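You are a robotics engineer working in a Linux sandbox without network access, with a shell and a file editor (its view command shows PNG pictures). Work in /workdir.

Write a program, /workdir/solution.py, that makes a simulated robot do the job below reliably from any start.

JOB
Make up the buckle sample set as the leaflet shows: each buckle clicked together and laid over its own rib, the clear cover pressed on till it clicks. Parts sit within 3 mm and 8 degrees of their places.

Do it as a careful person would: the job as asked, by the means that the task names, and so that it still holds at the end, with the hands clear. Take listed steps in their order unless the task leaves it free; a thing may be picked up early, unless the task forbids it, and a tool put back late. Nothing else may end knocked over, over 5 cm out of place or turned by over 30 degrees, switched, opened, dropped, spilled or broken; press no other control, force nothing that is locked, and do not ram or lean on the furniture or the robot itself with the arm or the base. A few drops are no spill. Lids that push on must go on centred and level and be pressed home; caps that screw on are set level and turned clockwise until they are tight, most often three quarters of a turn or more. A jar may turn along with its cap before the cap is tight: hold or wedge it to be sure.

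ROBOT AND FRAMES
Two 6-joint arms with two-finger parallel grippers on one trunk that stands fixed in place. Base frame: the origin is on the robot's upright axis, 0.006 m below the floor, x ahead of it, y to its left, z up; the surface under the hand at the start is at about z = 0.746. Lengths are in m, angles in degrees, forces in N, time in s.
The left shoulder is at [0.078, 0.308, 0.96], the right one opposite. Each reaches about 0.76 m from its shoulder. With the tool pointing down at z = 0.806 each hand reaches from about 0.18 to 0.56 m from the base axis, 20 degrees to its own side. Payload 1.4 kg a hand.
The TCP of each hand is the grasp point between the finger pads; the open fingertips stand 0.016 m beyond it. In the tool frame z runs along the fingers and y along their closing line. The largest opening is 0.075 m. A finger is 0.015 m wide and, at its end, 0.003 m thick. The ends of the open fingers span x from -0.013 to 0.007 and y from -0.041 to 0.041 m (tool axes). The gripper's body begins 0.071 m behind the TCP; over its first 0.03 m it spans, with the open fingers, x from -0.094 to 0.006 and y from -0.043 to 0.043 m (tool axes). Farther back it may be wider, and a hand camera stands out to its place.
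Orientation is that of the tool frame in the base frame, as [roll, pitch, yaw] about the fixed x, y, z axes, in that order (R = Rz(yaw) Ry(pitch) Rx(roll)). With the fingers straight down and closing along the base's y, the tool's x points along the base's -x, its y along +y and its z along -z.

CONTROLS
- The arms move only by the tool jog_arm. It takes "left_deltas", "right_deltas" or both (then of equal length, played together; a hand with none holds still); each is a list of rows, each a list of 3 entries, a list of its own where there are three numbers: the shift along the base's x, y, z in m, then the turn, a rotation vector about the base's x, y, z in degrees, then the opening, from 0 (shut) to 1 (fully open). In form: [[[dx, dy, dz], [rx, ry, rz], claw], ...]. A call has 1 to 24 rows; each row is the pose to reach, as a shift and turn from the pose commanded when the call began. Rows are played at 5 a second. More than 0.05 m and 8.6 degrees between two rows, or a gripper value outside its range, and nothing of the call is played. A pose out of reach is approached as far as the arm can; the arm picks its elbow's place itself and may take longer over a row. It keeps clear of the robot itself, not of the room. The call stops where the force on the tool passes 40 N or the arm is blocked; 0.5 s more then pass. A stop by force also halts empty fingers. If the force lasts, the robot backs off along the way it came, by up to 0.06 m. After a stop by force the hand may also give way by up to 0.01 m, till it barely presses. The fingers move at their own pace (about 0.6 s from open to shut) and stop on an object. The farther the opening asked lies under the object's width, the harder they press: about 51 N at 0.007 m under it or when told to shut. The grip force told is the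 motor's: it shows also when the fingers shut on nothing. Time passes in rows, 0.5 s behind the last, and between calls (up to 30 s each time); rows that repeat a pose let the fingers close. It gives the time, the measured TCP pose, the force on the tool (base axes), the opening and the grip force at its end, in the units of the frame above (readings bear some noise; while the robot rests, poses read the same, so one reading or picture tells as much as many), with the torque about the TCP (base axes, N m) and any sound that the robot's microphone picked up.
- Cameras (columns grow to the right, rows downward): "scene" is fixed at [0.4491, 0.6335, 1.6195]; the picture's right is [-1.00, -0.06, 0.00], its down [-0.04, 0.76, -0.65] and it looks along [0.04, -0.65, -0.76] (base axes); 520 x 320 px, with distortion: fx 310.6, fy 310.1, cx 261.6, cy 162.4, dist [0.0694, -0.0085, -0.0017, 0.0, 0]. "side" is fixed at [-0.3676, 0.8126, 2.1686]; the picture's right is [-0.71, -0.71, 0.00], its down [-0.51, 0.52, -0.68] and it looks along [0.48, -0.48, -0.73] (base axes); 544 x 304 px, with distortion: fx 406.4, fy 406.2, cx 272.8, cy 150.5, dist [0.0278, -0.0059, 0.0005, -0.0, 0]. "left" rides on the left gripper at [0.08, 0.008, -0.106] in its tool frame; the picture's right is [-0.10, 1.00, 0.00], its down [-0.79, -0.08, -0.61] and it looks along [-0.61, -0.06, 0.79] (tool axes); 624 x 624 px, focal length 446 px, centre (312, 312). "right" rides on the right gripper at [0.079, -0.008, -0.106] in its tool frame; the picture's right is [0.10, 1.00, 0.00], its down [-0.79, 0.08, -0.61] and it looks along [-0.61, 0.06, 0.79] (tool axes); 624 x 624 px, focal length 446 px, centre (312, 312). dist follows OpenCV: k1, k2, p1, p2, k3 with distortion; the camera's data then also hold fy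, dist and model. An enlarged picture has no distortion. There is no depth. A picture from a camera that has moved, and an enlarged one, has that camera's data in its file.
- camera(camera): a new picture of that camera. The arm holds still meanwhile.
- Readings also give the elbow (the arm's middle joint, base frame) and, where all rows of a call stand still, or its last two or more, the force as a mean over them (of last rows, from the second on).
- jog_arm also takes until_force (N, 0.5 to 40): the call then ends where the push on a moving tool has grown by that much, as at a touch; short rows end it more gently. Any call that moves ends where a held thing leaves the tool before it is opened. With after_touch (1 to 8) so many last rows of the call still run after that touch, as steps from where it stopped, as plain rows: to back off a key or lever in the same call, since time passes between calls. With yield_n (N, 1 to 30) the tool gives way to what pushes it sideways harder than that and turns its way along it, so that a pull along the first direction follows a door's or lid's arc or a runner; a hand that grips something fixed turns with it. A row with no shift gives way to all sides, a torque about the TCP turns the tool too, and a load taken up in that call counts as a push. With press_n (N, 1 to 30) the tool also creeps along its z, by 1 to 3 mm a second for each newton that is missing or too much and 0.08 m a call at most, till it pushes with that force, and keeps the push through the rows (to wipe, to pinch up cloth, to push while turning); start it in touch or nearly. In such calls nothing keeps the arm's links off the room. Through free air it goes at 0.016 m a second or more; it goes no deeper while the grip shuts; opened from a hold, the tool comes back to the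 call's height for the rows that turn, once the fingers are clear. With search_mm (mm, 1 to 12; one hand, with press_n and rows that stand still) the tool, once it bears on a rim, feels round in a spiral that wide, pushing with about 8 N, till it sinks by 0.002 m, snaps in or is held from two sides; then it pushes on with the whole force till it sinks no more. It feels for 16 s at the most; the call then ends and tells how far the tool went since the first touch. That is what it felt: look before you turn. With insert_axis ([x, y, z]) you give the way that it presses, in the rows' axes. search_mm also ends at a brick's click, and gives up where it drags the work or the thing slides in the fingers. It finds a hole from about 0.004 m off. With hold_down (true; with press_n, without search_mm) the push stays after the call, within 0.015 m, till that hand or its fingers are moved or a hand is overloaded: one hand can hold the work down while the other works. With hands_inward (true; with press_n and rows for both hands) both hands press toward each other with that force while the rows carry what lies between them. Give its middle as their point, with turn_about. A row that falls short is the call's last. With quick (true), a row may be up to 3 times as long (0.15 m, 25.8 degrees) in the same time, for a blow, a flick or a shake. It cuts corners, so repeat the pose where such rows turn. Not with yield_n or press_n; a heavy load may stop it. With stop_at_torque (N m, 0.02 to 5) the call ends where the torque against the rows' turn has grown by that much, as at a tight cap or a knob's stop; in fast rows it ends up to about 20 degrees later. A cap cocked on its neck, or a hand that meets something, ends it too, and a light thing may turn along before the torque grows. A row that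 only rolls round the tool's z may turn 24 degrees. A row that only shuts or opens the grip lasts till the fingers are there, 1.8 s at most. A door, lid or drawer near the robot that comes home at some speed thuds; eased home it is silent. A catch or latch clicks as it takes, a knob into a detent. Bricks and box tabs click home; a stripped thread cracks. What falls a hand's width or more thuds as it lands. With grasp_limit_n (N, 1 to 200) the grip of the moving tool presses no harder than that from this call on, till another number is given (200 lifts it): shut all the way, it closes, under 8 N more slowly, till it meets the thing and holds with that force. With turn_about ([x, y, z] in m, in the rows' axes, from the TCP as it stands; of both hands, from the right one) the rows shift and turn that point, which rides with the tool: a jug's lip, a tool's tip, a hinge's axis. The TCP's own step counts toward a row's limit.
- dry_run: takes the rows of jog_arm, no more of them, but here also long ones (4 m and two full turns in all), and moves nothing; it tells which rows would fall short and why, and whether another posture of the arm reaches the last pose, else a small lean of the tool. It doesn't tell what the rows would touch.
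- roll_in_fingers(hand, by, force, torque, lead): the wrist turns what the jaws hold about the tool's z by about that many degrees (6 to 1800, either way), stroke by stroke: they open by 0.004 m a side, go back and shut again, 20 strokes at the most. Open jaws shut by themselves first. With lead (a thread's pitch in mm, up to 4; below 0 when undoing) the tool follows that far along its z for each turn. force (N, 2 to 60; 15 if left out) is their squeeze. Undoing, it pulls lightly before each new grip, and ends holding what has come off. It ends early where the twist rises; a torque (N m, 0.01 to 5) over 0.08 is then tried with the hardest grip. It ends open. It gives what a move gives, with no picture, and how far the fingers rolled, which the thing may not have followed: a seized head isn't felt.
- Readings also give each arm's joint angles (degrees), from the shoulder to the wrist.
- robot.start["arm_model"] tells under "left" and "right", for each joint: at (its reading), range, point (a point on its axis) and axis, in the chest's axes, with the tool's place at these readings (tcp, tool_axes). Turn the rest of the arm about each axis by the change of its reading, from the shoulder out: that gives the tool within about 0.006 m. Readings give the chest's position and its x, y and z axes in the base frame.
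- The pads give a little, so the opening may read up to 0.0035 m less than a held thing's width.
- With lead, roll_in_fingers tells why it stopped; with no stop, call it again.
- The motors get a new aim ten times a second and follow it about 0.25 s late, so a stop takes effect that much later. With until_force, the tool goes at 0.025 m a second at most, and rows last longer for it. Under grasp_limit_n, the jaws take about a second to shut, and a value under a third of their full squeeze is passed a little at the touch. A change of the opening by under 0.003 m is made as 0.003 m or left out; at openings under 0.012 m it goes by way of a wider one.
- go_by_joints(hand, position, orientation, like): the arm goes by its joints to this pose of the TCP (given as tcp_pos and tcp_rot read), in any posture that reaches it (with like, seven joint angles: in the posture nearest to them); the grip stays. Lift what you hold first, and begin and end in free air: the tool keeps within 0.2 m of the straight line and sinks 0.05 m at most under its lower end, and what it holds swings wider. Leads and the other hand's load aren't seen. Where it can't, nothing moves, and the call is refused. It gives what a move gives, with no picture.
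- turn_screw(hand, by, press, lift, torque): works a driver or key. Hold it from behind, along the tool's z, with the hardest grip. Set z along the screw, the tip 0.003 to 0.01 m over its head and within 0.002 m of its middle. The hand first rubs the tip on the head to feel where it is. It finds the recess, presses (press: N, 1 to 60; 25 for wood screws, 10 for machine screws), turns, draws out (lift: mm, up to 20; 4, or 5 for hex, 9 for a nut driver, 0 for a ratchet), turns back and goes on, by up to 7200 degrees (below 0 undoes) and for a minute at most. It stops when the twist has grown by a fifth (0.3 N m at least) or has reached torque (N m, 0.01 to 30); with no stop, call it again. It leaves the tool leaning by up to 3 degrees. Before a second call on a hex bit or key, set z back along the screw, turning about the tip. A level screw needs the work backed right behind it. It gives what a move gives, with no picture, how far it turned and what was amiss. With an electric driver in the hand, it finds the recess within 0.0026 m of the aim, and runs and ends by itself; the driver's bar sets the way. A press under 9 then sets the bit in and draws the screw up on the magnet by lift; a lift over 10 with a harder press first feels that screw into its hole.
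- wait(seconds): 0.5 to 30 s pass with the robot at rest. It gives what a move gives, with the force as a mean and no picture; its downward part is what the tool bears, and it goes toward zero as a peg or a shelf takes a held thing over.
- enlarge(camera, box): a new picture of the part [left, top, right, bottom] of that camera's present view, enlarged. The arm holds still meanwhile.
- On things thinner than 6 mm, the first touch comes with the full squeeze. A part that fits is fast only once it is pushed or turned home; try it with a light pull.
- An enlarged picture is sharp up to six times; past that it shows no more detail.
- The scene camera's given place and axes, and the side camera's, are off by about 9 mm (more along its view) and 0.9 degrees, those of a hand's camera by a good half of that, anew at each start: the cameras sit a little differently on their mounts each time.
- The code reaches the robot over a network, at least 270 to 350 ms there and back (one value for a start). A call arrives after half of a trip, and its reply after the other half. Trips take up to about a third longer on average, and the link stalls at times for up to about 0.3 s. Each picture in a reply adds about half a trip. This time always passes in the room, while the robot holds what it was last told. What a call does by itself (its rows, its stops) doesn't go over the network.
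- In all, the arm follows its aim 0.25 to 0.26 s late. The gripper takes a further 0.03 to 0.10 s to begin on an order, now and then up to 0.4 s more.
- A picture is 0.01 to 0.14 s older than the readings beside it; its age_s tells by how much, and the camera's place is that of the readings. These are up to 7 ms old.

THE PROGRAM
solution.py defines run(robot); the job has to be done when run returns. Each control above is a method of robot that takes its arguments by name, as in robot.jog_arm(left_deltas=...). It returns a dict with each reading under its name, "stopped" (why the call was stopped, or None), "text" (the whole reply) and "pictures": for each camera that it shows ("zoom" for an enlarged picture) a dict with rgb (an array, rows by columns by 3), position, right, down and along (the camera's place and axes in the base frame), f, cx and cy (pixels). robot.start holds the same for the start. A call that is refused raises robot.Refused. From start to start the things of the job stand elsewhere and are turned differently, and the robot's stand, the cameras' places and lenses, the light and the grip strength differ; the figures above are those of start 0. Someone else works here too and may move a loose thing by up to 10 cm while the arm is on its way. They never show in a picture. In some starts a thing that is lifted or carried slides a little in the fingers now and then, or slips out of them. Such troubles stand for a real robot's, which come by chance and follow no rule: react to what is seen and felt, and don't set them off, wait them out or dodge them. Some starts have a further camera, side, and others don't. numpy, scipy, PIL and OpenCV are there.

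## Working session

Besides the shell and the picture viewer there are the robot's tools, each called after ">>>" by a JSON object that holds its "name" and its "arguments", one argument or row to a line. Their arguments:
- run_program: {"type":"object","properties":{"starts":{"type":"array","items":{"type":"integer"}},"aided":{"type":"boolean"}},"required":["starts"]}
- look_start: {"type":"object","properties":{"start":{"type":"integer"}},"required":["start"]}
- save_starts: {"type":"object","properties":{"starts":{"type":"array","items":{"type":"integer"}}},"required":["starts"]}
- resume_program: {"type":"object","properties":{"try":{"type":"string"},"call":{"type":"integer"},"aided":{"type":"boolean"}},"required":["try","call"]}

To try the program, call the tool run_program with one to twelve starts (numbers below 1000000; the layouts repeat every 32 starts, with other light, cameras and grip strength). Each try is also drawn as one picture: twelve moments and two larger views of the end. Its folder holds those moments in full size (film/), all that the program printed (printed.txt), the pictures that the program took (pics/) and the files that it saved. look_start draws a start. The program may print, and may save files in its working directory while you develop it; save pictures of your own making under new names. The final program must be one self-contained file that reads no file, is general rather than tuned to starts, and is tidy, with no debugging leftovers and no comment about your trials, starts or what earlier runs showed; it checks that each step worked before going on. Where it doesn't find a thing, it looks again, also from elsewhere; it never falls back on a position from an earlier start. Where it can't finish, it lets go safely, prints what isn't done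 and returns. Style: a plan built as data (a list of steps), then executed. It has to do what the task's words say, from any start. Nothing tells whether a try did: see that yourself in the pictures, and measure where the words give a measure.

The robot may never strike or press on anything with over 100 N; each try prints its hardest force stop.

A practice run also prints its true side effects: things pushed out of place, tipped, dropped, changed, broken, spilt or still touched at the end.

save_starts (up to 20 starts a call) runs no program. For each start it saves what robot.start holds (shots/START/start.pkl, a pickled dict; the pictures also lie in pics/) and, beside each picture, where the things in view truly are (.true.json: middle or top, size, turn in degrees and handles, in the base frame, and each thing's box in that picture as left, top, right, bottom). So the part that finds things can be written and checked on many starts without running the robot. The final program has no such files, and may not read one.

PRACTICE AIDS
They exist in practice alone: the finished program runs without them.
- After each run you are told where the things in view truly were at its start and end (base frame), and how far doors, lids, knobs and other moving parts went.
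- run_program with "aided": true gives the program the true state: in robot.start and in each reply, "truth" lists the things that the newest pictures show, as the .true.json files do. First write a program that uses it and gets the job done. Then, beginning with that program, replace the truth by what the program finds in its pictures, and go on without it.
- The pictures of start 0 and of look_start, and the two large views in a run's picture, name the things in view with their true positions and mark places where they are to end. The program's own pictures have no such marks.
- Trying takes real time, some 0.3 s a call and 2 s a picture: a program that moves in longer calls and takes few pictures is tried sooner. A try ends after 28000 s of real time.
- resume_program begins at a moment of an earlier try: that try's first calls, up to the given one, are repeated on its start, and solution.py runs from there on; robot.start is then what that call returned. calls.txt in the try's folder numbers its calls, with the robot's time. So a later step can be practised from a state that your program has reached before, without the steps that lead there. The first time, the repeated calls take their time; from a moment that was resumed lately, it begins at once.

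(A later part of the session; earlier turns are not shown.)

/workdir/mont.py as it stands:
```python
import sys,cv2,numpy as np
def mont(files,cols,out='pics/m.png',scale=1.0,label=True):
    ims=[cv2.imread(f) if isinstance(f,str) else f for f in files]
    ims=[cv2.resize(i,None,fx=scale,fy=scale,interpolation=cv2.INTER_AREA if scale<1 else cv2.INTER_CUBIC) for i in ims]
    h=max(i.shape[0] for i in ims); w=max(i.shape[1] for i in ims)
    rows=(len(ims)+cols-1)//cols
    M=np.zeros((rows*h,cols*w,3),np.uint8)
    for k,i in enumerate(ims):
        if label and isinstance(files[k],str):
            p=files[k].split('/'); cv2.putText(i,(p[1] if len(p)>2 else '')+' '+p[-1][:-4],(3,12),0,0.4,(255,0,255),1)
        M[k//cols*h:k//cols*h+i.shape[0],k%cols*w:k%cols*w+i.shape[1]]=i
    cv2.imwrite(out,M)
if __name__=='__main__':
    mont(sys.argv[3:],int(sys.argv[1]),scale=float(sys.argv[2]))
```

```bash
cd /workdir && cat src/h_job.py exp/trace.py rv.py ed.py dev.py t7.py
```

```text
# ---------------------------------------------------------------- the job

class Job:
    """The steps that make up the set, and the checks that tell whether they are done."""

    def __init__(self, robot):
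        self.bench = Bench(robot)
        self.eyes = Eyes(robot, self.bench)
        self.hands = Hands(self.bench, self.eyes)
        self.base_drawn, self.clicked = False, set()

    def across(self, X, y, z, arms=None):
        """The arm and the pose that best close the fingers along a buckle at X, round its y."""
        choices = [(arm, hold(0, y, z, yaw, 7)) for arm in arms or self.bench.arms for yaw in (0, 180)]
        return max(choices, key=lambda c: min(leeway(c[0].hand, X @ c[1]), 20) - 10 * c[0].parked)

    def within_reach(self, X, housing_arms, tongue_arms):
        """Whether these arms can do all their work on a base that lies at X."""
        bench = self.bench
        return all(any(bench.admits(arm, X @ b.seat @ hold(0, y, 3, 90, 0), OPEN, [], 12) for arm in arms)
                   for b in BUCKLES for y, arms in ((b.slot_y, housing_arms), (-b.prongs - 16, tongue_arms)))

    def draw_base(self):
        """Sets the base down near the robot, its labels toward it."""
        bench, base = self.bench, self.bench.base
        left, right = bench.arms
        steps = sorted(itertools.product(range(-20, 161, 10), range(-300, 301, 15), range(-45, 46, 15)),
                       key=norm)
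        poses = [shift(345 + x, 15 + y, bench.z) @ rz(yaw - 105) for x, y, yaw in steps]
        goal = next((X for teams in (([left], [right]), (bench.arms, bench.arms)) for X in poses
                     if bench.is_free(base, X) and self.within_reach(X, *teams)), None)
        if goal is None:
            raise Trouble("there is no room to work in")
        arm = self.hands.fetch(base, goal)
        self.hands.set_down(base, goal)
        self.base_drawn = True

    def is_seated(self, thing):
        if thing.carrier is not self.bench.base or not thing.found:
            return False
        return (np.abs(offset(self.bench.seat(thing), thing.pose)) < (3.5, 3.5, 4, 6, 6, 8)).all()

    def watch(self, arm):
        view = arm.look()
        self.eyes.check_load(view, arm)
        self.eyes.check_base(view)

    def lay(self, thing, lip, hover, within):
        """Lowers a thing into its seat, whose mouth lies `lip` higher, and lets go of it."""
        bench = self.bench
        arm = self.hands.fetch(thing, bench.seat(thing))
        host = thing.host
        seat = max((thing.seat @ rz(yaw) for yaw in range(0, 360, thing.period)),
                   key=lambda X: leeway(arm.hand, host.pose @ X @ inv(thing.place)))
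        mouth = shift(z=lip) @ seat
        bench.go(arm, arm.over(host.pose @ mouth @ inv(thing.place), hover + 5))
        for _ in range(3):
            for _ in range(6):
                self.watch(arm)
                if arm.inch(host.pose @ mouth, thing.place, within, hover):
                    break
            arm.dip(shift(z=-2) @ host.pose @ seat, thing.place)
            self.watch(arm)
            if (np.abs(offset(host.pose @ seat, thing.pose)[:3]) < (2, 2, 3.5)).all():
                self.hands.let_go(thing)
                arm.grip(OPEN)
                self.eyes.locate(arm, thing)
                return
            arm.dip(shift(z=hover + 2) @ host.pose @ mouth, thing.place)
        raise Trouble(f"the {thing.name} does not go into its seat")

    def lay_housing(self, b):
        self.lay(self.bench.housings[b], b.rib_height - 0.5, 7, (0.5, 0.5, 1, 1.2, 1.2, 0.8))

    def lay_tongue(self, b):
        self.lay(self.bench.tongues[b], 0, 7, (0.7, 0.7, 1, 1.5, 1.5, 1.2))

    def gap(self, b):
        """How far a tongue still has to slide into its housing; endless if it is not lined up."""
        tongue = self.bench.tongues[b]
        if b in self.clicked:
            return 0
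        if tongue.carrier is not self.bench.base or not tongue.found:
            return np.inf
        x, y, z, *angles = offset(self.bench.housings[b].pose, tongue.pose @ shift(y=b.prongs))
        slack = 2.5 if y > 4 else 1                 # once inside, the housing guides it
        lined_up = -6 < y < b.prongs + 5 and max(abs(x) / 2.5, abs(z) / 3, norm(angles) / 9) < slack
        return b.prongs - y if lined_up else np.inf

    def push_tongue(self, b):
        """Slides a tongue into its housing with the back of a finger, by opening the hand."""
        bench, tongue = self.bench, self.bench.tongues[b]
        arm, G = self.across(level(tongue.pose), -b.FRAME - 9, 4.5)
        arm.opening = OPEN
        bench.go(arm, arm.over(level(tongue.pose) @ shift(y=45) @ G, 35))
        self.eyes.locate(arm, tongue.host, tongue)
        if self.gap(b) == np.inf:
            raise Trouble(f"the {tongue.name} is not lined up")
        stroke = min(self.gap(b) + 2, OPEN / 2)
        arm.opening = 0
        arm.slide(arm.over(level(tongue.pose) @ G, 22))
        arm.land(level(tongue.pose) @ G, 20)
        arm.grip(2 * stroke, rows=12)
        tongue.put(tongue.pose @ shift(y=stroke - 4), bench.base)
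        self.hover_to_click(b)

    def hover_to_click(self, b):
        bench, housing, tongue = self.bench, self.bench.housings[b], self.bench.tongues[b]
        arm, G = self.across(level(housing.pose), (b.length - 10) / 2, b.height - 6)
        arm.opening = OPEN
        bench.go(arm, arm.over(level(housing.pose) @ shift(y=-8) @ G, 30))
        self.eyes.locate(arm, housing, tongue)
        return arm

    def click(self, b):
        """Squeezes a buckle shut, one finger in the tongue's window and one behind the housing."""
        arm, housing = self.hover_to_click(b), self.bench.housings[b]
        if self.gap(b) > 9:
            raise Trouble(f"the {b.colour} tongue is not far enough in")
        near, far = -self.gap(b) - 11.5, b.length + 5
        T = level(housing.pose) @ self.across(level(housing.pose), (near + far) / 2, b.height - 5, [arm])[1]
        arm.opening = min(far - near, OPEN)
        arm.slide(arm.over(T, 14))
        arm.land(T, 12)
        arm.heard = ""
        arm.grip(0)
        shut = "snap" in arm.heard or "click" in arm.heard
        arm.grip(arm.width + 10)
        arm.slide(arm.over(arm.pose, 25), 8)
        if not shut:
            raise Trouble(f"the {b.colour} buckle did not click")
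        self.clicked.add(b)
        self.bench.tongues[b].put(housing.pose @ shift(y=-0.5), self.bench.base)

    def lay_cover(self):
        self.lay(self.bench.cover, DECK - FLANGE - 0.5, 22, (0.6, 0.6, 1, 0.8, 0.6, 0.35))

    def press_cover(self):
        bench, cover = self.bench, self.bench.cover
        grasp = next(g for g in bench.grasps(cover, level(cover.pose), []) if g.grip.fine)
        arm, T = grasp.arm, level(cover.pose) @ hold(0, 0, ROOF + 1, grasp.grip.yaw, 7)
        arm.opening = 66
        bench.go(arm, arm.over(T, 22))
        arm.land(T, 20)
        arm.heard = ""
        arm.play([arm.joints] * 24, press_n=30)
        shut = "snap" in arm.heard or "click" in arm.heard
        arm.slide(shift(z=40) @ arm.pose)
        if not shut:
            raise Trouble("the cover did not click")
        self.clicked.add(cover)

    def recover(self):
        """After a mishap, lays down whatever a hand still holds and lifts the hands clear."""
        bench = self.bench
        for arm in bench.arms:
            thing = bench.load(arm)
            if thing:
                arm.grip(0)
            if thing and arm.width > 2.5:
                self.hands.set_down(thing, next(
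                    X for X in self.hands.free_poses(thing, thing.pose)
                    if bench.admits(arm, X @ inv(thing.place), OPEN, bench.others(thing))))
            elif not arm.parked:
                if thing:
                    thing.put(thing.at((*thing.spot[:2], bench.z), yaw_of(thing.pose)))
                    thing.found = False
                arm.grip(arm.width + 12)
                arm.slide(shift(z=30) @ arm.pose)


Step = namedtuple("Step", "title action is_done")
TRIES = 5


def make_plan(job):
    bench, eyes = job.bench, job.eyes
    plan = [
        Step("find the base", partial(eyes.survey, [bench.base]), lambda: bench.base.found),
        Step("calibrate the arms", eyes.calibrate, lambda: eyes.calibrated),
        Step("map the table", eyes.map_table, lambda: len(bench.edges) > 0),
        Step("find the parts", partial(eyes.survey, bench.things), lambda: all(t.found for t in bench.things)),
        Step("draw the base near", job.draw_base, lambda: job.base_drawn)]
    for b in BUCKLES:
        plan.append(Step(f"lay the {b.colour} housing over its rib", partial(job.lay_housing, b),
                         partial(job.is_seated, bench.housings[b])))
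    for b in BUCKLES:
        plan += [
            Step(f"line up the {b.colour} tongue", partial(job.lay_tongue, b), lambda b=b: job.gap(b) < np.inf),
            Step(f"push the {b.colour} tongue in", partial(job.push_tongue, b), lambda b=b: job.gap(b) < 9),
            Step(f"click the {b.colour} buckle shut", partial(job.click, b), lambda b=b: b in job.clicked)]
    return plan + [
        Step("lay the cover on", job.lay_cover, partial(job.is_seated, bench.cover)),
        Step("press the cover home", job.press_cover, lambda: bench.cover in job.clicked),
        Step("take the hands away", lambda: [bench.park(arm) for arm in bench.arms],
             lambda: all(arm.parked for arm in bench.arms))]


def run(robot):
    """Carries out the first step that is not done, over and over, till none is left."""
    job, tries = Job(robot), Counter()
    plan = make_plan(job)
    while True:
        step = next((step for step in plan if not step.is_done()), None)
        if step is None:
            print("The set is made up.")
            return
        tries[step.title] += 1
        if tries[step.title] > TRIES:
            print("Not done:", "; ".join(step.title for step in plan if not step.is_done()))
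            return
        try:
            step.action()
        except (Trouble, robot.Refused) as trouble:
            print(f"{step.title}: {trouble}")
            job.recover()
# ---- development only: tracing, overlays, saved states
import pickle,time,io,traceback,sys
np.set_printoptions(precision=2,suppress=True,linewidth=200)
DBG=dict(n=0,calls=0,t=0,job=None,fits=[],view=None,truth={})
STOP_AFTER=globals().get('STOP_AFTER'); VERBOSE=globals().get('VERBOSE',0)
def log(*a): print(f"[{DBG['calls']:3d} {DBG['t']:4.0f}]",*a)
class Proxy:
    def __init__(s,r): s.r=r; s.start=r.start; s.Refused=r.Refused
    def __getattr__(s,k):
        def f(**kw):
            DBG['calls']+=1; r=getattr(s.r,k)(**kw); DBG['t']=r.get('time_s',DBG['t'])
            x=[l for l in r['text'].split('\n') if l and not l.startswith(('time_s','left_','right_','chest','left joints','right joints'))] if k not in('camera','enlarge') else 0
            if x: log('   <',k,x)
            for t in r.get('truth') or []: DBG['truth'][t['name']]=t
            return r
        return f
def flush():
    v=DBG['view']
    if v is None: return
    img=(255*(np.clip(v.rgb[...,::-1],0,255)/255)**.75).astype(np.uint8).copy(); y=12
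    for name,S,X,scr,sc in DBG['fits']:
        P,_,_,_,o,_=S.seen_from(v,X,scr)
        for p,oo in zip(v.project(apply(X,P)),o): cv2.circle(img,tuple(int(a) for a in p*16),12,(255,0,255) if oo else (255,255,0),-1,cv2.LINE_AA,4)
        y+=14; cv2.putText(img,f'{name} {sc:.2f}',(3,y),0,.45,(255,0,0),1)
    cv2.imwrite(f"v{DBG['n']:03d}.jpg",img)
    pickle.dump(dict(jpg=cv2.imencode('.png',v.rgb.astype(np.uint8))[1],f=v.f,centre=v.centre,camera=v.camera,screens=v.screens,fits=[(f[0],f[2],f[3],f[4]) for f in DBG['fits']],state=DBG['vstate']),open(f"v{DBG['n']:03d}.pkl",'wb'))
    DBG['view']=None; DBG['fits']=[]
_take=take_view
def take_view(*a,**k):
    flush(); DBG['n']+=1; DBG['view']=_take(*a,**k); b=DBG['job'].bench
    DBG['vstate']=dict(z=b.z,things={t.name:(t.pose,getattr(t.carrier,'name',getattr(t.carrier,'hand',None)),t.found) for t in b.things if t.place is not None},arms={a.hand:(a.pose,a.width) for a in b.arms})
    return DBG['view']
_fit=Fit.__init__
def fit_init(s,view,shape,guess,spread,reaches,screens=(),prior=None):
    _fit(s,view,shape,guess,spread,reaches,screens,prior)
    if view is DBG['view']:
        name=next((t.name for t in DBG['job'].bench.things if t.shape is shape),'?'); old=[f for f in DBG['fits'] if f[0]==name]
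        if not old or old[0][4]<s.score: DBG['fits']=[f for f in DBG['fits'] if f[0]!=name]+[(name,shape,s.pose,screens,s.score)]; DBG['cnt',name]=s.count
Fit.__init__=fit_init
def scores(): return f"v{DBG['n']:03d} "+' '.join(f"{f[0]}:{f[4]:.2f}/{DBG['cnt',f[0]]}" for f in DBG['fits'])
def where(t):
    b=DBG['job'].bench
    if t.place is None: return None
    if t.seat is not None and b.base.distance(t.spot)<30: return 'seat'+str(offset(b.seat(t),t.pose))
    return str(np.r_[t.spot[:2],t.spot[2]-b.z,yaw_of(t.pose),slope_of(t.pose)].round(1))
def after(cls,name,fn):
    old=getattr(cls,name)
    def f(s,*a,**k):
        r='!'
        try: r=old(s,*a,**k); return r
        finally: fn(s,r,*a)
    setattr(cls,name,f)
after(Eyes,'locate',lambda s,r,arm,*t:log('  locate',arm.hand[0],scores(),where(t[-1])))
after(Eyes,'spot',lambda s,r,look,view,things:log('  spot',f"v{DBG['n']:03d}",'missing',[t.name for t in things if not t.found]))
after(Eyes,'search',lambda s,r,view,t,spot,*a:sys._getframe(2).f_code.co_name in('spot','<dictcomp>') and log('    search',f"v{DBG['n']:03d}",t.name,spot.round(),round(r.score,2),r.count))
after(Eyes,'fit_base',lambda s,r,v:log('  fit_base',scores(),untwist(r.pose).round()))
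after(Eyes,'map_table',lambda s,r:log('  cameras',[offset(camera_pose(s.robot.start['pictures'][n]),c)[3:] for n,c in s.cameras.items()]))
after(Eyes,'survey',lambda s,r,things:[log('   ',t.name,where(t)) for t in things])
after(Job,'watch',lambda s,r,arm:log('  watch',scores(),where(s.bench.load(arm)),'B',where(s.bench.base)))
after(Hands,'choose',lambda s,r,t,*a:log('  choose',t.name,r[0] and r!='!' and (r[0].arm.hand,'yaw',r[0].grip.yaw,'x',round(r[0].grip.x),'tilt',r[0].tilt,r[0].opening,None if r[1] is None else np.r_[r[1][:2,3],yaw_of(r[1])].round())))
after(Hands,'take',lambda s,r,t,g:log('  take width',round(g.arm.width,1),g.grip.width))
after(Arm,'land',lambda s,r,T,*a:log('  land',(s.pose-T)[:3,3],offset(T,s.pose)[3:],'F',s.force))
after(Arm,'grip',lambda s,r,o:o==0 and log('   grip',round(s.width,1)))
if VERBOSE: after(Arm,'play',lambda s,r,p:log('    P',s.hand[0],len(p),s.reading.round(0),'read-aim',s.reading-s.aim,s.force,s.reply[s.hand+'_wrist_torque']))
_follow=Arm.follow
def follow(s,path):
    q0=s.joints; _follow(s,path); pickle.dump((s.hand,sys._getframe(1).f_code.co_name,q0,np.array(path),s.joints,s.reading-s.aim,s.force,s.reply[s.hand+'_wrist_torque']),open('moves.pkl','ab'))
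Arm.follow=follow
_solve=solve_biases
def solve_biases(*a):
    r=_solve(*a); log('  biases',r[0],untwist(r[1]),'misfit',round(r[2],1),[round(a.mount_score,2) for a in DBG['job'].bench.arms]); return r
def objects(job): return [job,job.bench,job.eyes,job.hands,*job.bench.arms,*job.bench.things,*BUCKLES]
SKIP=('robot','shape','grips','reply','seat','host','low','high','middle','radius','underside','period')
def save(job):
    O=objects(job)
    class P(pickle.Pickler):
        def persistent_id(s,o): return next((i for i,x in enumerate(O) if x is o),None)
    lens={n:{k:(np.zeros(v.shape[:2]+(0,)) if k=='rgb' else v) for k,v in p.items()} for n,p in job.eyes.robot.start['pictures'].items()}
    with open(f"state_{DBG['calls']}.pkl",'wb') as f: P(f).dump(([{k:v for k,v in vars(o).items() if k not in SKIP} for o in O[:-3]],DBG['calls'],DBG['n'],lens))
def load(job):
    O=objects(job)
    class U(pickle.Unpickler):
        def persistent_load(s,i): return O[i]
    V,DBG['calls'],DBG['n'],lens=U(io.BytesIO(STATE)).load()
    for o,v in zip(O,V): vars(o).update(v)
    job.eyes.robot.start['pictures']={n:{**p,'rgb':np.zeros(p['rgb'].shape[:2]+(3,),np.uint8)} for n,p in lens.items()}
_plan=make_plan
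def make_plan(job):
    DBG['job']=job
    if 'STATE' in globals(): load(job)
    def traced(step):
        def f():
            log('STEP',step.title,'cpu',round(time.process_time())); save(job); step.action()
            if STOP_AFTER and STOP_AFTER in step.title: raise KeyboardInterrupt
        return step._replace(action=f)
    if 'experiment' in globals(): experiment(job); raise KeyboardInterrupt
    return [traced(s) for s in _plan(job)]
_run=run
def run(robot):
    p=Proxy(robot); t0=time.time()
    if 'STATE' in globals():
        class U(pickle.Unpickler):
            def persistent_load(s,i): return i
        lens=U(io.BytesIO(STATE)).load()[3]; p.start=dict(robot.start if 'left_width' in robot.start else robot.wait(seconds=.5))
        p.start['pictures']={n:{**q,'rgb':np.zeros(q['rgb'].shape[:2]+(3,),np.uint8)} for n,q in lens.items()}
    try: _run(p)
    except KeyboardInterrupt: pass
    except Exception: traceback.print_exc(file=sys.stdout)
    flush(); save(DBG['job']); log('END real',round(time.time()-t0),'cpu',round(time.process_time()))
from t7 import *
import dev
def rview(f):
    d=pickle.load(open(f,'rb')); v=View(dict(rgb=cv2.imdecode(d['jpg'],1),f=d['f'],cx=d['centre'][0]+.5,cy=d['centre'][1]+.5),d['camera'],d['screens']); return v,d
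def sub(f,*pairs):
    f='/workdir/'+f; s=open(f).read()
    for a,b in zip(pairs[::2],pairs[1::2]):
        if isinstance(a,tuple):
            i=s.index(a[0]); j=s.index(a[1],i+1) if a[1] else len(s); s=s[:i]+b+s[j:]
        else:
            assert s.count(a)==1,(f,a,s.count(a)); s=s.replace(a,b)
    open(f,'w').write(s)
import glob,pickle,json
for f in sorted(glob.glob('/workdir/src/*.py')): exec(compile(open(f).read(),f,'exec'))
import mont
np.set_printoptions(precision=2,suppress=True,linewidth=170)
def loadpic(f):
    p=json.load(open(f[:-4]+'.json'));p['rgb']=cv2.imread(f)[...,::-1].copy();return p
def draw(view,shape,X,screens=(),img=None,k=1,col=(255,0,255),gamma=0.7):
    if img is None: img=cv2.resize((255*(np.clip(view.rgb[...,::-1],0,255)/255)**gamma).astype(np.uint8),None,fx=k,fy=k,interpolation=cv2.INTER_CUBIC)
    P,_,_,_,o,_=shape.seen_from(view,X,screens)
    for p,oo in zip(view.project(apply(X,P)),o): cv2.circle(img,tuple(int(a) for a in ((p+.5)*k-.5)*16),14,col if oo else (255,255,0),-1,cv2.LINE_AA,4)
    return img
def truepose(t): return shift(t['centre'][0]*1000,t['centre'][1]*1000,t['foot_top_z'][0]*1000)@rz(t['yaw'])

def calibrate(build,p,items,free,rounds=6,reach=(2,1),sp=(30,30,30,8,8,20),wp=0.3):
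    """items: [view,X,screens,kwargs,prior]; joint Gauss-Newton over shape parameters and poses"""
    from scipy.spatial import cKDTree
    p=dict(p); Wp=np.diag(0.02/np.square(np.array(sp,float)))
    for it in range(rounds):
        cache={}
        def get(kw):
            key=str(kw)
            if key not in cache:
                S=build(**p,**kw); dS=[]
                for n in free:
                    for e in (0.003,-0.003):
                        S2=build(**{**p,n:p[n]+e},**kw)
                        if len(S2.rows)==len(S.rows): break
                    dS.append((S2.rows-S.rows)/e if len(S2.rows)==len(S.rows) else 0*S.rows)
                cache[key]=S,dS
            return cache[key]
        H=np.eye(len(free))*wp; g=np.zeros(len(free)); sc=[];rs=[];back=[]
        for item in items:
            v,X,scr,kw,pr=item; S,dS=get(kw)
            e=find_edges(v,S,X,reach[0] if it<rounds/2 else reach[-1],scr)
            if e is None: continue
            P,o,d,c,s,ol=e; keep=S.seen_from(v,X,scr)[5]; sc.append(np.mean((np.abs(d)<np.maximum(.45,.9/s))&(c>.025)))
            A=np.hstack([o,np.radians(np.cross(P,o))]); bul=(o*(S.rows[keep,6:9]+S.rows[keep,9:12])).sum(1); ry_=P-apply(inv(X),v.eye); bul=np.where((ry_*S.rows[keep,6:9]).sum(1)*(ry_*S.rows[keep,9:12]).sum(1)>0,1+.3*bul,bul)
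            Bm=np.stack([(D[keep,:3]*o).sum(1)+D[keep,15]*(1-bul) for D in dS],1)
            w=np.minimum(c/0.06,1)**2/(1+(d/(1.0 if it<rounds/2 else 0.3))**2)**2; J=np.hstack([A,Bm]); M=J.T@(J*w[:,None]); r=J.T@(w*d); M[:6,:6]+=Wp; r[:6]+=Wp@offset(X,pr)
            K=M[6:,:6]@inv(M[:6,:6]); H+=M[6:,6:]-K@M[:6,6:]; g+=r[6:]-K@r[:6]; rs.append(np.median(np.abs(d))); back.append((item,M,r))
        x=np.linalg.solve(H,g)
        for item,M,r in back: item[1]=item[1]@twist(np.linalg.solve(M[:6,:6],r[:6]-M[:6,6:]@x))
        for n,a in zip(free,x): p[n]=round(float(p[n]+a),2)
    print(', '.join(f'{n}={p[n]}' for n in free)); print('  score',np.sort(sc)[:8],'med',np.median(sc).round(2),'res',np.median(rs).round(3))
    return p
def read(r,h): return pose(Rotation.from_euler('xyz',r[h+'_tcp_rot'],degrees=True).as_matrix(),np.array(r[h+'_tcp_pos'])*1000)
from t6 import *
import time
TH={t.name:t for t in [make_base(),make_cover(None)]+[f(b,None) for b in BUCKLES for f in (make_housing,make_tongue)]}
def nm(n): return n.replace('grey sample ','').replace('clear sample ','').replace(' buckle','')
if __name__=='__main__':
  ims=[]
  for st in range(32):
    s=pickle.load(open(f'shots/{st}/start.pkl','rb')); line=f'{st:2d}'
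    for cam in ('scene','side'):
        v=View(s['pictures'][cam]); T={nm(t['name']):t for t in json.load(open(f'shots/{st}/pics/000_{cam}.true.json'))['things']}
        C={z:Chart(v,742+z) for z in (8,42)}
        for n,th in TH.items():
            if n not in T: line+='     -'; continue
            d=[norm(p[:2]-1000*np.array(T[n]['centre'][:2])) for p in C[42 if n=='cover' else 8].spots(th.colour,8)]; k=[i for i,x in enumerate(d) if x<(50 if cam=='scene' else 70)]
            line+=f'  {k[0]}:{d[k[0]]:2.0f}' if k else '  MISS'
        line+=' |'
        if cam=='scene':
            c=C[8]; im=(255*(c.rgb[...,::-1]/255)**.8).astype(np.uint8).copy(); im[c.wood]//=2
            P=c.table(np.r_[1000*np.array(truths(st)['grey sample base']['centre'][:2]),750]); H=cv2.convexHull(((P-(150,-780))/4).astype(np.int32)); cv2.polylines(im,[H],True,(255,0,255)); ims.append(np.ascontiguousarray(im.transpose(1,0,2)[::-1,::-1]))
    print(line)
  print(list(TH)); mont.mont(ims,5,scale=.85)
```

```bash
cd /workdir && cat runs/024_start3/printed.txt | cut -c1-220 | head -80; ls runs/024_start3 | head -80; cat t6.py
```

```text
[157    0] STEP click the red buckle shut cpu 1
[159  379]   locate l v048 base:0.99/337 red housing:0.97/121 red tongue:0.99/116 seat[ 0.18 23.91  0.    0.   -0.   -1.66]
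[165  393]   land [-0.41  1.21  3.01] [-0.17  0.2   0.03] F [ 1.2 -1.8  4.1]
[166  394]    < jog_arm ['heard: snap']
[166  394]    grip 45.9
[168  399] STEP line up the green tongue cpu 1
[168  399]   choose green tongue ('right', 'yaw', 90, 'x', 0, 'tilt', 0, 65, None)
[172  411]   locate r v049 green tongue:0.84/273 [ 392.5 -275.1   -0.9  -98.9    0.2]
[175  420]   land [ 0.47 -0.04  0.44] [ 0.19 -0.51 -0.29] F [ 0.  -0.9 -0.4]
[176  422]    grip 40.3
[176  422]   take width 40.3 41
[178  428]   watch v050 green tongue:0.82/146 base:0.76/211 seat[-4.91  3.09 13.02  0.35  0.65 -1.41] B [ 334.9   20.2    0.2 -102.9    0.2]
[180  432]   watch v051 green tongue:0.82/140 base:0.83/183 seat[-6.26  3.4  13.09  0.39  1.11 -0.86] B [ 335.1   20.4    0.6 -103.     0.2]
[182  436]   watch v052 green tongue:0.79/179 base:0.74/141 seat[  0.06 -11.2   -0.12   0.48  -1.66  -1.08] B [ 346.1   17.4    0.4 -103.1    0.5]
[184  440]   watch v053 green tongue:0.69/195 base:0.72/167 seat[-3.94 -9.33  6.99  0.77 -0.92 -1.17] B [ 345.8   17.4    0.3 -103.     0.7]
[187  446]   watch v054 green tongue:0.74/104 base:0.95/194 seat[-6.51 18.46  8.89 -6.5   1.14  0.05] B [ 334.7   19.7    0.8 -102.9    0.9]
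[190  452]   watch v055 green tongue:0.93/89 base:0.66/176 seat[-4.88  3.62 10.44 -0.05  2.22  0.58] B [ 334.5   20.4    0.2 -103.2    0.2]
[192  455]   watch v056 green tongue:0.92/92 base:0.66/174 seat[-5.37  2.89 10.23 -0.38  2.79  0.76] B [ 334.5   20.4    0.3 -103.3    0.2]
[194  459]   watch v057 green tongue:0.85/181 base:0.84/153 seat[ 1.18 -5.61  0.48  7.04  0.62 -0.59] B [ 335.    20.3    0.5 -102.7    0.2]
[196  463]   watch v058 green tongue:0.87/156 base:0.82/155 seat[-2.21 -4.2   7.27  7.03  1.28 -0.71] B [ 335.7   20.7    0.9 -102.7    0.5]
[199  469]   watch v059 green tongue:0.82/96 base:0.73/195 seat[-6.29  8.35  8.52 -6.45  1.66  0.3 ] B [ 335.1   20.2    0.7 -102.8    0.4]
[202  475]   watch v060 green tongue:0.86/97 base:0.73/176 seat[-5.22  2.81  9.84 -0.28  1.55 -0.09] B [ 335.3   20.5    0.7 -102.6    0.6]
[204  478]   watch v061 green tongue:0.85/182 base:0.81/156 seat[ 1.37 -5.08  0.34  7.38 -0.24 -0.54] B [ 335.    20.3    0.7 -102.6    0.5]
line up the green tongue: the green tongue does not go into its seat
[206  484]    grip 40.3
[210  496] STEP line up the green tongue cpu 11
[210  496]   choose green tongue ('right', 'yaw', 90, 'x', 0, 'tilt', 0, 65, None)
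[212  499]   locate r v062 green tongue:0.88/271 [ 436.9    2.5   -0.5 -101.6    0.2]
[214  505]   land [-1.22 -1.07  0.99] [0.09 0.38 0.19] F [ 0.5 -0.5  0.6]
[215  507]    grip 40.0
[215  507]   take width 40.0 41
[217  511]   watch v063 green tongue:0.76/95 base:0.81/192 seat[-4.17  1.23 11.17  2.11  0.48 -0.29] B [ 335.    20.1    0.7 -102.7    0.6]
[220  517]   watch v064 green tongue:0.93/88 base:0.74/201 seat[-7.9   7.44  9.34 -7.19  1.87  0.9 ] B [ 335.2   19.9    0.9 -102.7    0.7]
[223  523]   watch v065 green tongue:0.95/85 base:0.71/185 seat[-5.86  3.43 11.58 -0.01  1.53 -0.08] B [ 334.3   20.2    0.6 -102.7    1. ]
[225  526]   watch v066 green tongue:0.94/87 base:0.77/194 seat[-6.4   1.55 11.34 -0.54  2.02 -0.36] B [ 335.2   20.1    0.6 -102.2    0.9]
[227  529]   watch v067 green tongue:0.93/86 base:0.75/186 seat[-5.55  2.76 11.4  -0.21  2.2  -0.23] B [ 335.3   20.6    1.1 -102.4    0.8]
[229  532]   watch v068 green tongue:0.82/173 base:0.82/165 seat[ 1.59 -5.5   1.74  7.95 -0.08 -1.03] B [ 335.1   20.4    0.8 -102.4    0.6]
[231  536]   watch v069 green tongue:0.82/142 base:0.81/167 seat[-1.49 -4.51  9.05  7.95  0.42 -0.92] B [ 335.2   20.4    0.9 -102.4    0.6]
[234  542]   watch v070 green tongue:0.76/102 base:0.80/185 seat[-6.48  7.58  8.07 -6.36  1.78  0.47] B [ 335.1   20.3    0.6 -102.7    0.6]
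[237  548]   watch v071 green tongue:0.94/87 base:0.71/180 seat[-7.1   3.81 11.29  0.33  1.92  0.53] B [ 334.5   19.9    0.6 -102.9    0.9]
[240  555]   watch v072 green tongue:0.95/86 base:0.71/182 seat[-5.99  2.81 11.11  0.01  1.78  0.28] B [ 334.4   20.4    0.7 -102.7    1.1]
[242  558]   watch v073 green tongue:0.81/173 base:0.81/161 seat[ 1.55 -5.84  0.49  8.3  -0.34 -0.86] B [ 335.    20.3    0.7 -102.3    0.7]
[244  562]   watch v074 green tongue:0.87/145 base:0.84/164 seat[-1.52 -4.55  7.94  8.63  0.39 -0.97] B [ 335.4   20.6    0.9 -102.5    0.7]
[248  570]   watch v075 green tongue:0.76/104 base:0.83/180 seat[-5.26  2.17 10.26  1.38  1.08  0.39] B [ 335.2   20.2    0.7 -102.7    0.7]
[250  574]   watch v076 green tongue:0.78/184 base:0.71/136 seat[ -0.1  -12.2   -0.99   1.09  -1.07   0.32] B [ 346.1   17.2    0.8 -102.9    0.8]
line up the green tongue: the green tongue does not go into its seat
[252  580]    grip 40.0
[257  594] STEP line up the green tongue cpu 21
[257  594]   choose green tongue ('right', 'yaw', 90, 'x', 0, 'tilt', 0, 65, None)
[259  597]   locate r v077 green tongue:0.73/271 [259.9 119.8  -0.1 -11.4   0.2]
[262  606]   land [-2.16 -1.71 -0.02] [-0.43  0.41 -0.05] F [ 0.5  0.3 -0.7]
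[263  608]    grip 40.0
[263  608]   take width 40.0 41
[266  615]   watch v078 green tongue:0.74/143 base:0.81/216 seat[-2.84  8.48 12.17  2.25 -0.21 -0.58] B [ 335.2   19.3    0.9 -102.6    1. ]
[271  626]   watch v079 green tongue:0.83/138 base:0.75/171 seat[-7.36  3.82 12.73  0.52  1.26  0.4 ] B [ 334.4   19.3    0.8 -102.8    1. ]
[274  631]   watch v080 green tongue:0.84/135 base:0.76/179 seat[-5.82  3.08 12.67  0.37  1.01  0.38] B [ 334.6   19.4    0.7 -102.9    1.1]
[276  634]   watch v081 green tongue:0.85/136 base:0.84/178 seat[-6.62  3.33 12.63  0.52  0.95  0.35] B [ 334.6   19.1    0.7 -102.8    1.1]
[278  638]   watch v082 green tongue:0.78/187 base:0.77/145 seat[ 0.26 -0.3  -0.75  0.03 -1.72 -0.51] B [ 334.5   19.     0.7 -102.4    1. ]
[282  646]   locate r v083 base:0.98/148 green tongue:0.78/251 seat[ 0.81 -1.27 -1.64 -0.97 -1.9   0.76]
[282  646] STEP push the green tongue in cpu 26
[286  654]     search v085 green housing [294.  48. 737.] 0.44 201
[286  654]     search v085 green tongue [294.  48. 737.] 0.35 292
[287  654]     search v086 green housing [338.  60. 737.] 0.11 127
[287  654]     search v086 green tongue [338.  60. 737.] 0.29 174
[288  654]     search v087 green housing [322.  16. 737.] 0.3 201
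[288  654]     search v087 green tongue [322.  16. 737.] 0.21 272
[289  654]     search v088 green housing [334. 236. 737.] 0.0 157
[289  654]     search v088 green tongue [334. 236. 737.] 0.0 242
[289  654]   spot v088 missing ['green tongue']
[289  654]   locate r v088 green housing:0.00/157 green tongue:0.00/242 seat[ 1.14 -1.43 -0.01  0.01 -0.    1.28]
push the green tongue in: the green tongue is not where it was
[291  667] STEP find the parts cpu 33
[295  675]     search v090 green housing [294.  32. 737.] 0.35 201
[295  675]     search v090 green tongue [294.  32. 737.] 0.83 295
[295  675]   spot v090 missing []
[295  675]     base [ 336.8   20.2    0.4 -103.2    0.6]
[295  675]     red housing seat[ 0.52  0.29 -0.01 -0.    0.    0.15]
[295  675]     green housing seat[-0.92 -0.3  -0.   -0.   -0.   -0.08]
[295  675]     black housing seat[ 1.09  0.29  0.08 -0.88 -0.09  0.84]
[295  675]     red tongue seat[ 0.  26.1 -0.  -0.  -0.   0. ]
calls.txt
film
film.png
moves.pkl
pics
printed.txt
solution.py
state_157.pkl
state_168.pkl
state_210.pkl
state_257.pkl
state_282.pkl
state_291.pkl
state_295.pkl
state_325.pkl
state_360.pkl
v048.jpg
v048.pkl
v049.jpg
v049.pkl
v050.jpg
v050.pkl
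v051.jpg
v051.pkl
v052.jpg
v052.pkl
v053.jpg
v053.pkl
v054.jpg
v054.pkl
v055.jpg
v055.pkl
v056.jpg
v056.pkl
v057.jpg
v057.pkl
v058.jpg
v058.pkl
v059.jpg
v059.pkl
v060.jpg
v060.pkl
v061.jpg
v061.pkl
v062.jpg
v062.pkl
v063.jpg
v063.pkl
v064.jpg
v064.pkl
v065.jpg
v065.pkl
v066.jpg
v066.pkl
v067.jpg
v067.pkl
v068.jpg
v068.pkl
v069.jpg
v069.pkl
v070.jpg
v070.pkl
v071.jpg
v071.pkl
v072.jpg
v072.pkl
v073.jpg
v073.pkl
v074.jpg
v074.pkl
v075.jpg
v075.pkl
v076.jpg
v076.pkl
v077.jpg
v077.pkl
v078.jpg
v078.pkl
v079.jpg
v079.pkl
from dev import *
exec(open('exp/lib.py').read())
def truths(st):
    T={}
    for f in glob.glob(f'shots/{st}/pics/*.true.json'): T.update({t['name']:t for t in json.load(open(f))['things']})
    return T
def frame(t):
    X=truepose(t); n=t['name']; b=[b for b in BUCKLES if b.colour in n]
    if 'housing' in n: return X@shift(y=-b[0].length/2)
    if 'tongue' in n: return X@shift(y=(25.7-b[0].prongs)/2)
    return X
if __name__=='__main__':
  for st in range(32):
    out=[]
    for n,t in sorted(truths(st).items()):
        if 'leaf' in n: continue
        X=frame(t); b=[b for b in BUCKLES if b.colour in n]
        if 'housing' in n: gr=[(0,b[0].slot_y,3,a) for a in (90,270)]+[(0,b[0].length/2,1.5,a) for a in (0,180)]
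        elif 'tongue' in n: gr=[(0,-14,3,a) for a in (90,270)]
        elif 'cover' in n: gr=[(0,0,ROOF+3,a) for a in (0,90,180,270)]
        else: gr=[(*apply(b.seat,[0,b.slot_y,2]),a) for b in BUCKLES for a in (0,90,180,270)]
        r='  X  '
        for skew,tilt in itertools.product((0,12,-12,24,-24),range(0,52,3)):
            ok=[h for h in SIDE for x,y,z,a in gr if leeway(h,X@hold(x,y,z,a+skew,tilt))>4]
            if ok: r=f'{ok[0][0]}{tilt:2d}'+(f'/{abs(skew)}' if skew else '   '); break
        out.append(r)
    print(st,*out)
  print(sorted(truths(0)))
  for tilt in (0,15):
   for yaw in (-130,-110,-90):
    print('tilt',tilt,'yaw',yaw)
    for x in range(280,420,20):
        row=''
        for y in range(-100,101,20):
            B=shift(x,y,740)@rz(yaw); s=0
            for k,h in enumerate(SIDE):
                s+=(k+1)*all(leeway(h,B@b.seat@hold(0,b.slot_y,14,90,tilt))>10 and leeway(h,B@b.seat@hold(0,-75,5,90,tilt))>10 and max(leeway(h,B@b.seat@hold(0,20,20,a,tilt)) for a in (0,180))>10 for b in BUCKLES)
            row+='.lrB'[s]
        print('  ',x,row)
```

```bash
cd /workdir && cat runs/023_start0/printed.txt | cut -c1-220 | sed -n 20,140p
```

```text
[ 34   79]     search v017 red housing [558. 136. 747.] 0.85 175
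[ 34   79]     search v017 red tongue [558. 136. 747.] 0.27 258
[ 35   79]     search v018 green housing [394. 216. 747.] 0.86 201
[ 35   79]     search v018 green tongue [394. 216. 747.] 0.36 299
[ 36   79]     search v019 green housing [ 430. -216.  747.] 0.45 201
[ 36   79]     search v019 green tongue [ 430. -216.  747.] 0.92 285
[ 37   79]     search v020 black housing [ 682. -420.  747.] 0.44 206
[ 37   79]     search v020 black tongue [ 682. -420.  747.] 0.87 321
[ 38   79]     search v021 black housing [606. 316. 747.] 0.78 233
[ 38   79]     search v021 black tongue [606. 316. 747.] 0.3 353
[ 39   79]     search v022 cover [662. -28. 747.] 0.86 320
[ 39   79]   spot v022 missing []
[ 39   79]     base [491.4 -52.2   0.  -62.1   0. ]
[ 39   79]     red housing [560.8 132.2  -1.9 -71.3   1.9]
[ 39   79]     green housing [395.5 214.3  -2.6 -90.3   2.4]
[ 39   79]     black housing [601.6 308.8  -3.4 -51.2   2.9]
[ 39   79]     red tongue [ 559.5 -222.6   -0.9  -86.6    1.2]
[ 39   79]     green tongue [ 437.3 -222.1   -1.1 -104.7    1.2]
[ 39   79]     black tongue [ 688.2 -425.4   -0.7 -100.7    0.5]
[ 39   79]     cover [664.3 -33.9  -2.4  97.9   0.4]
[ 39   79] STEP draw the base near cpu 10
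[ 39   79]   choose base ('right', 'yaw', 90, 'x', -9, 'tilt', 16, 55.3, None)
[ 42   98]   locate r base v023 base:0.88/300 [493.5 -52.3   1.3 -62.2   0. ]
[ 47  112]   land [-1.01  1.63 -0.45] [ 0.52 -0.3  -0.32] F [0.9 0.9 0.4]
[ 48  114]    grip 31.1
[ 48  114]   take width 31.1 31.3
[ 52  127] STEP lay the red housing over its rib cpu 11
[ 52  127]   choose red housing ('left', 'yaw', 90, 'x', 0, 'tilt', 16, 58, None)
[ 56  140]   locate l red housing v024 red housing:0.98/155 [564.4 131.2   0.4 -71.8   0.7]
[ 59  148]   land [-3.84  2.91 -1.13] [-0.45  0.43  0.23] F [-3.1  0.3  1.1]
[ 60  150]    grip 33.3
[ 60  150]   take width 33.3 34
[ 62  156]   watch v025 red housing:1.00/111 base:0.96/200 seat[-0.93  4.74 23.7   2.75 -0.32  0.59] B [ 341.7   16.9   -0.4 -104.2    0.8]
[ 66  165]   watch v026 red housing:1.00/111 base:0.95/196 seat[ 3.01  6.73 23.85  3.36 -1.4   0.16] B [ 342.    17.3   -0.5 -104.2    1. ]
[ 68  170]   watch v027 red housing:1.00/111 base:0.96/225 seat[-0.08 -0.45  8.21  0.64 -0.2   0.22] B [ 341.2   17.7   -0.6 -104.2    1. ]
[ 70  173]   watch v028 red housing:1.00/111 base:0.96/206 seat[ 2.32  5.35 20.5   2.72 -1.03  0.13] B [ 341.8   17.4   -0.4 -104.1    1. ]
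[ 72  178]   watch v029 red housing:1.00/111 base:0.94/224 seat[-0.13 -0.34  8.18  0.56 -0.07  0.24] B [ 341.3   17.5   -0.4 -104.2    1.1]
[ 74  182]   watch v030 red housing:1.00/111 base:0.95/207 seat[ 2.23  5.36 20.17  2.57 -0.86  0.16] B [ 341.9   17.5   -0.5 -104.1    1.1]
[ 76  186]   watch v031 red housing:1.00/111 base:0.95/224 seat[-0.15 -0.17  8.09  0.64 -0.11  0.19] B [ 341.2   17.5   -0.4 -104.2    1.1]
[ 78  189]   watch v032 red housing:1.00/111 base:0.94/205 seat[ 2.28  5.72 20.47  2.7  -0.89  0.14] B [ 341.6   17.4   -0.3 -104.2    1.2]
[ 80  192]   watch v033 red housing:1.00/111 base:0.93/205 seat[ 2.24  5.73 20.37  2.74 -0.92  0.13] B [ 341.5   17.2   -0.1 -104.1    1.2]
[ 84  199]   watch v034 red housing:1.00/111 base:0.94/209 seat[ 1.79  4.62 20.3   2.53 -0.82  0.11] B [ 341.6   17.2   -0.2 -104.1    1.2]
[ 86  202]   watch v035 red housing:1.00/111 base:0.94/209 seat[ 1.83  4.76 20.3   2.56 -0.81  0.12] B [ 341.6   17.3   -0.2 -104.1    1.2]
[ 88  206]   watch v036 red housing:1.00/111 base:0.94/225 seat[-0.54 -0.94  8.1   0.54 -0.    0.2 ] B [ 341.3   17.6   -0.4 -104.2    1.2]
lay the red housing over its rib: the red housing does not go into its seat
[ 90  212]    grip 33.3
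[ 94  224] STEP lay the red housing over its rib cpu 14
[ 94  224]   choose red housing ('left', 'yaw', 90, 'x', 0, 'tilt', 0, 58, None)
[ 96  227]   locate l red housing v037 red housing:0.99/163 [ 466.5   92.7    0.5 -104.2    0.7]
[100  239]   land [0.97 0.65 0.83] [ 0.28 -0.02 -0.27] F [ 2.4 -1.   0. ]
[101  241]    grip 33.3
[101  241]   take width 33.3 34
[103  246]   watch v038 red housing:0.99/133 base:0.98/267 seat[ 2.    5.15 21.35  0.86 -0.41  0.63] B [ 341.8   17.7   -1.1 -104.4    1.1]
[107  254]   watch v039 red housing:1.00/133 base:0.98/263 seat[ 1.74  5.34 21.46  0.81 -0.23  0.43] B [ 342.1   17.8   -1.1 -104.4    0.9]
[109  257]   watch v040 red housing:0.99/133 base:0.99/258 seat[ 2.04  6.32 21.16  0.97 -0.31  0.45] B [ 341.8   17.8   -1.  -104.4    0.9]
[112  262]   watch v041 red housing:0.99/133 base:0.99/268 seat[ 2.02  5.92 21.4   0.79 -0.63 -0.43] B [ 341.9   17.9   -1.2 -104.4    0.9]
[114  266]   watch v042 red housing:0.83/133 base:1.00/267 seat[-0.85  0.28  2.01 -2.74  0.46 -1.06] B [ 337.6   19.7   -1.2 -103.7    0.8]
[118  274]   locate l red housing v043 base:0.96/281 red housing:0.87/162 seat[-0.89  0.5   0.15 -0.43  0.22 -0.85]
[118  274] STEP lay the green housing over its rib cpu 17
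[118  274]   choose green housing ('left', 'yaw', 90, 'x', 0, 'tilt', 0, 65, None)
[120  278]   locate l green housing v044 green housing:1.00/185 [402.6 220.   -3.6 -91.    1. ]
[120  278]   choose green housing None
lay the green housing over its rib: there is no way to take the green housing
[122  284] STEP lay the green housing over its rib cpu 17
[122  284]   choose green housing None
lay the green housing over its rib: there is no way to take the green housing
[124  288] STEP lay the green housing over its rib cpu 17
[124  288]   choose green housing None
lay the green housing over its rib: there is no way to take the green housing
[126  293] STEP lay the green housing over its rib cpu 17
[126  293]   choose green housing None
lay the green housing over its rib: there is no way to take the green housing
[128  298] STEP lay the green housing over its rib cpu 17
[128  298]   choose green housing None
lay the green housing over its rib: there is no way to take the green housing
Not done: lay the green housing over its rib; lay the black housing over its rib; line up the red tongue; push the red tongue in; click the red buckle shut; line up the green tongue; push the green tongue in; click the g
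[130  303] END real 291 cpu 17
```

```bash
cd /workdir && python3 mont.py 3 0.85 runs/023_start0/v025.jpg runs/023_start0/v027.jpg runs/023_start0/v036.jpg runs/023_start0/v038.jpg runs/023_start0/v042.jpg runs/023_start0/v043.jpg
```

```text
(no output)
```

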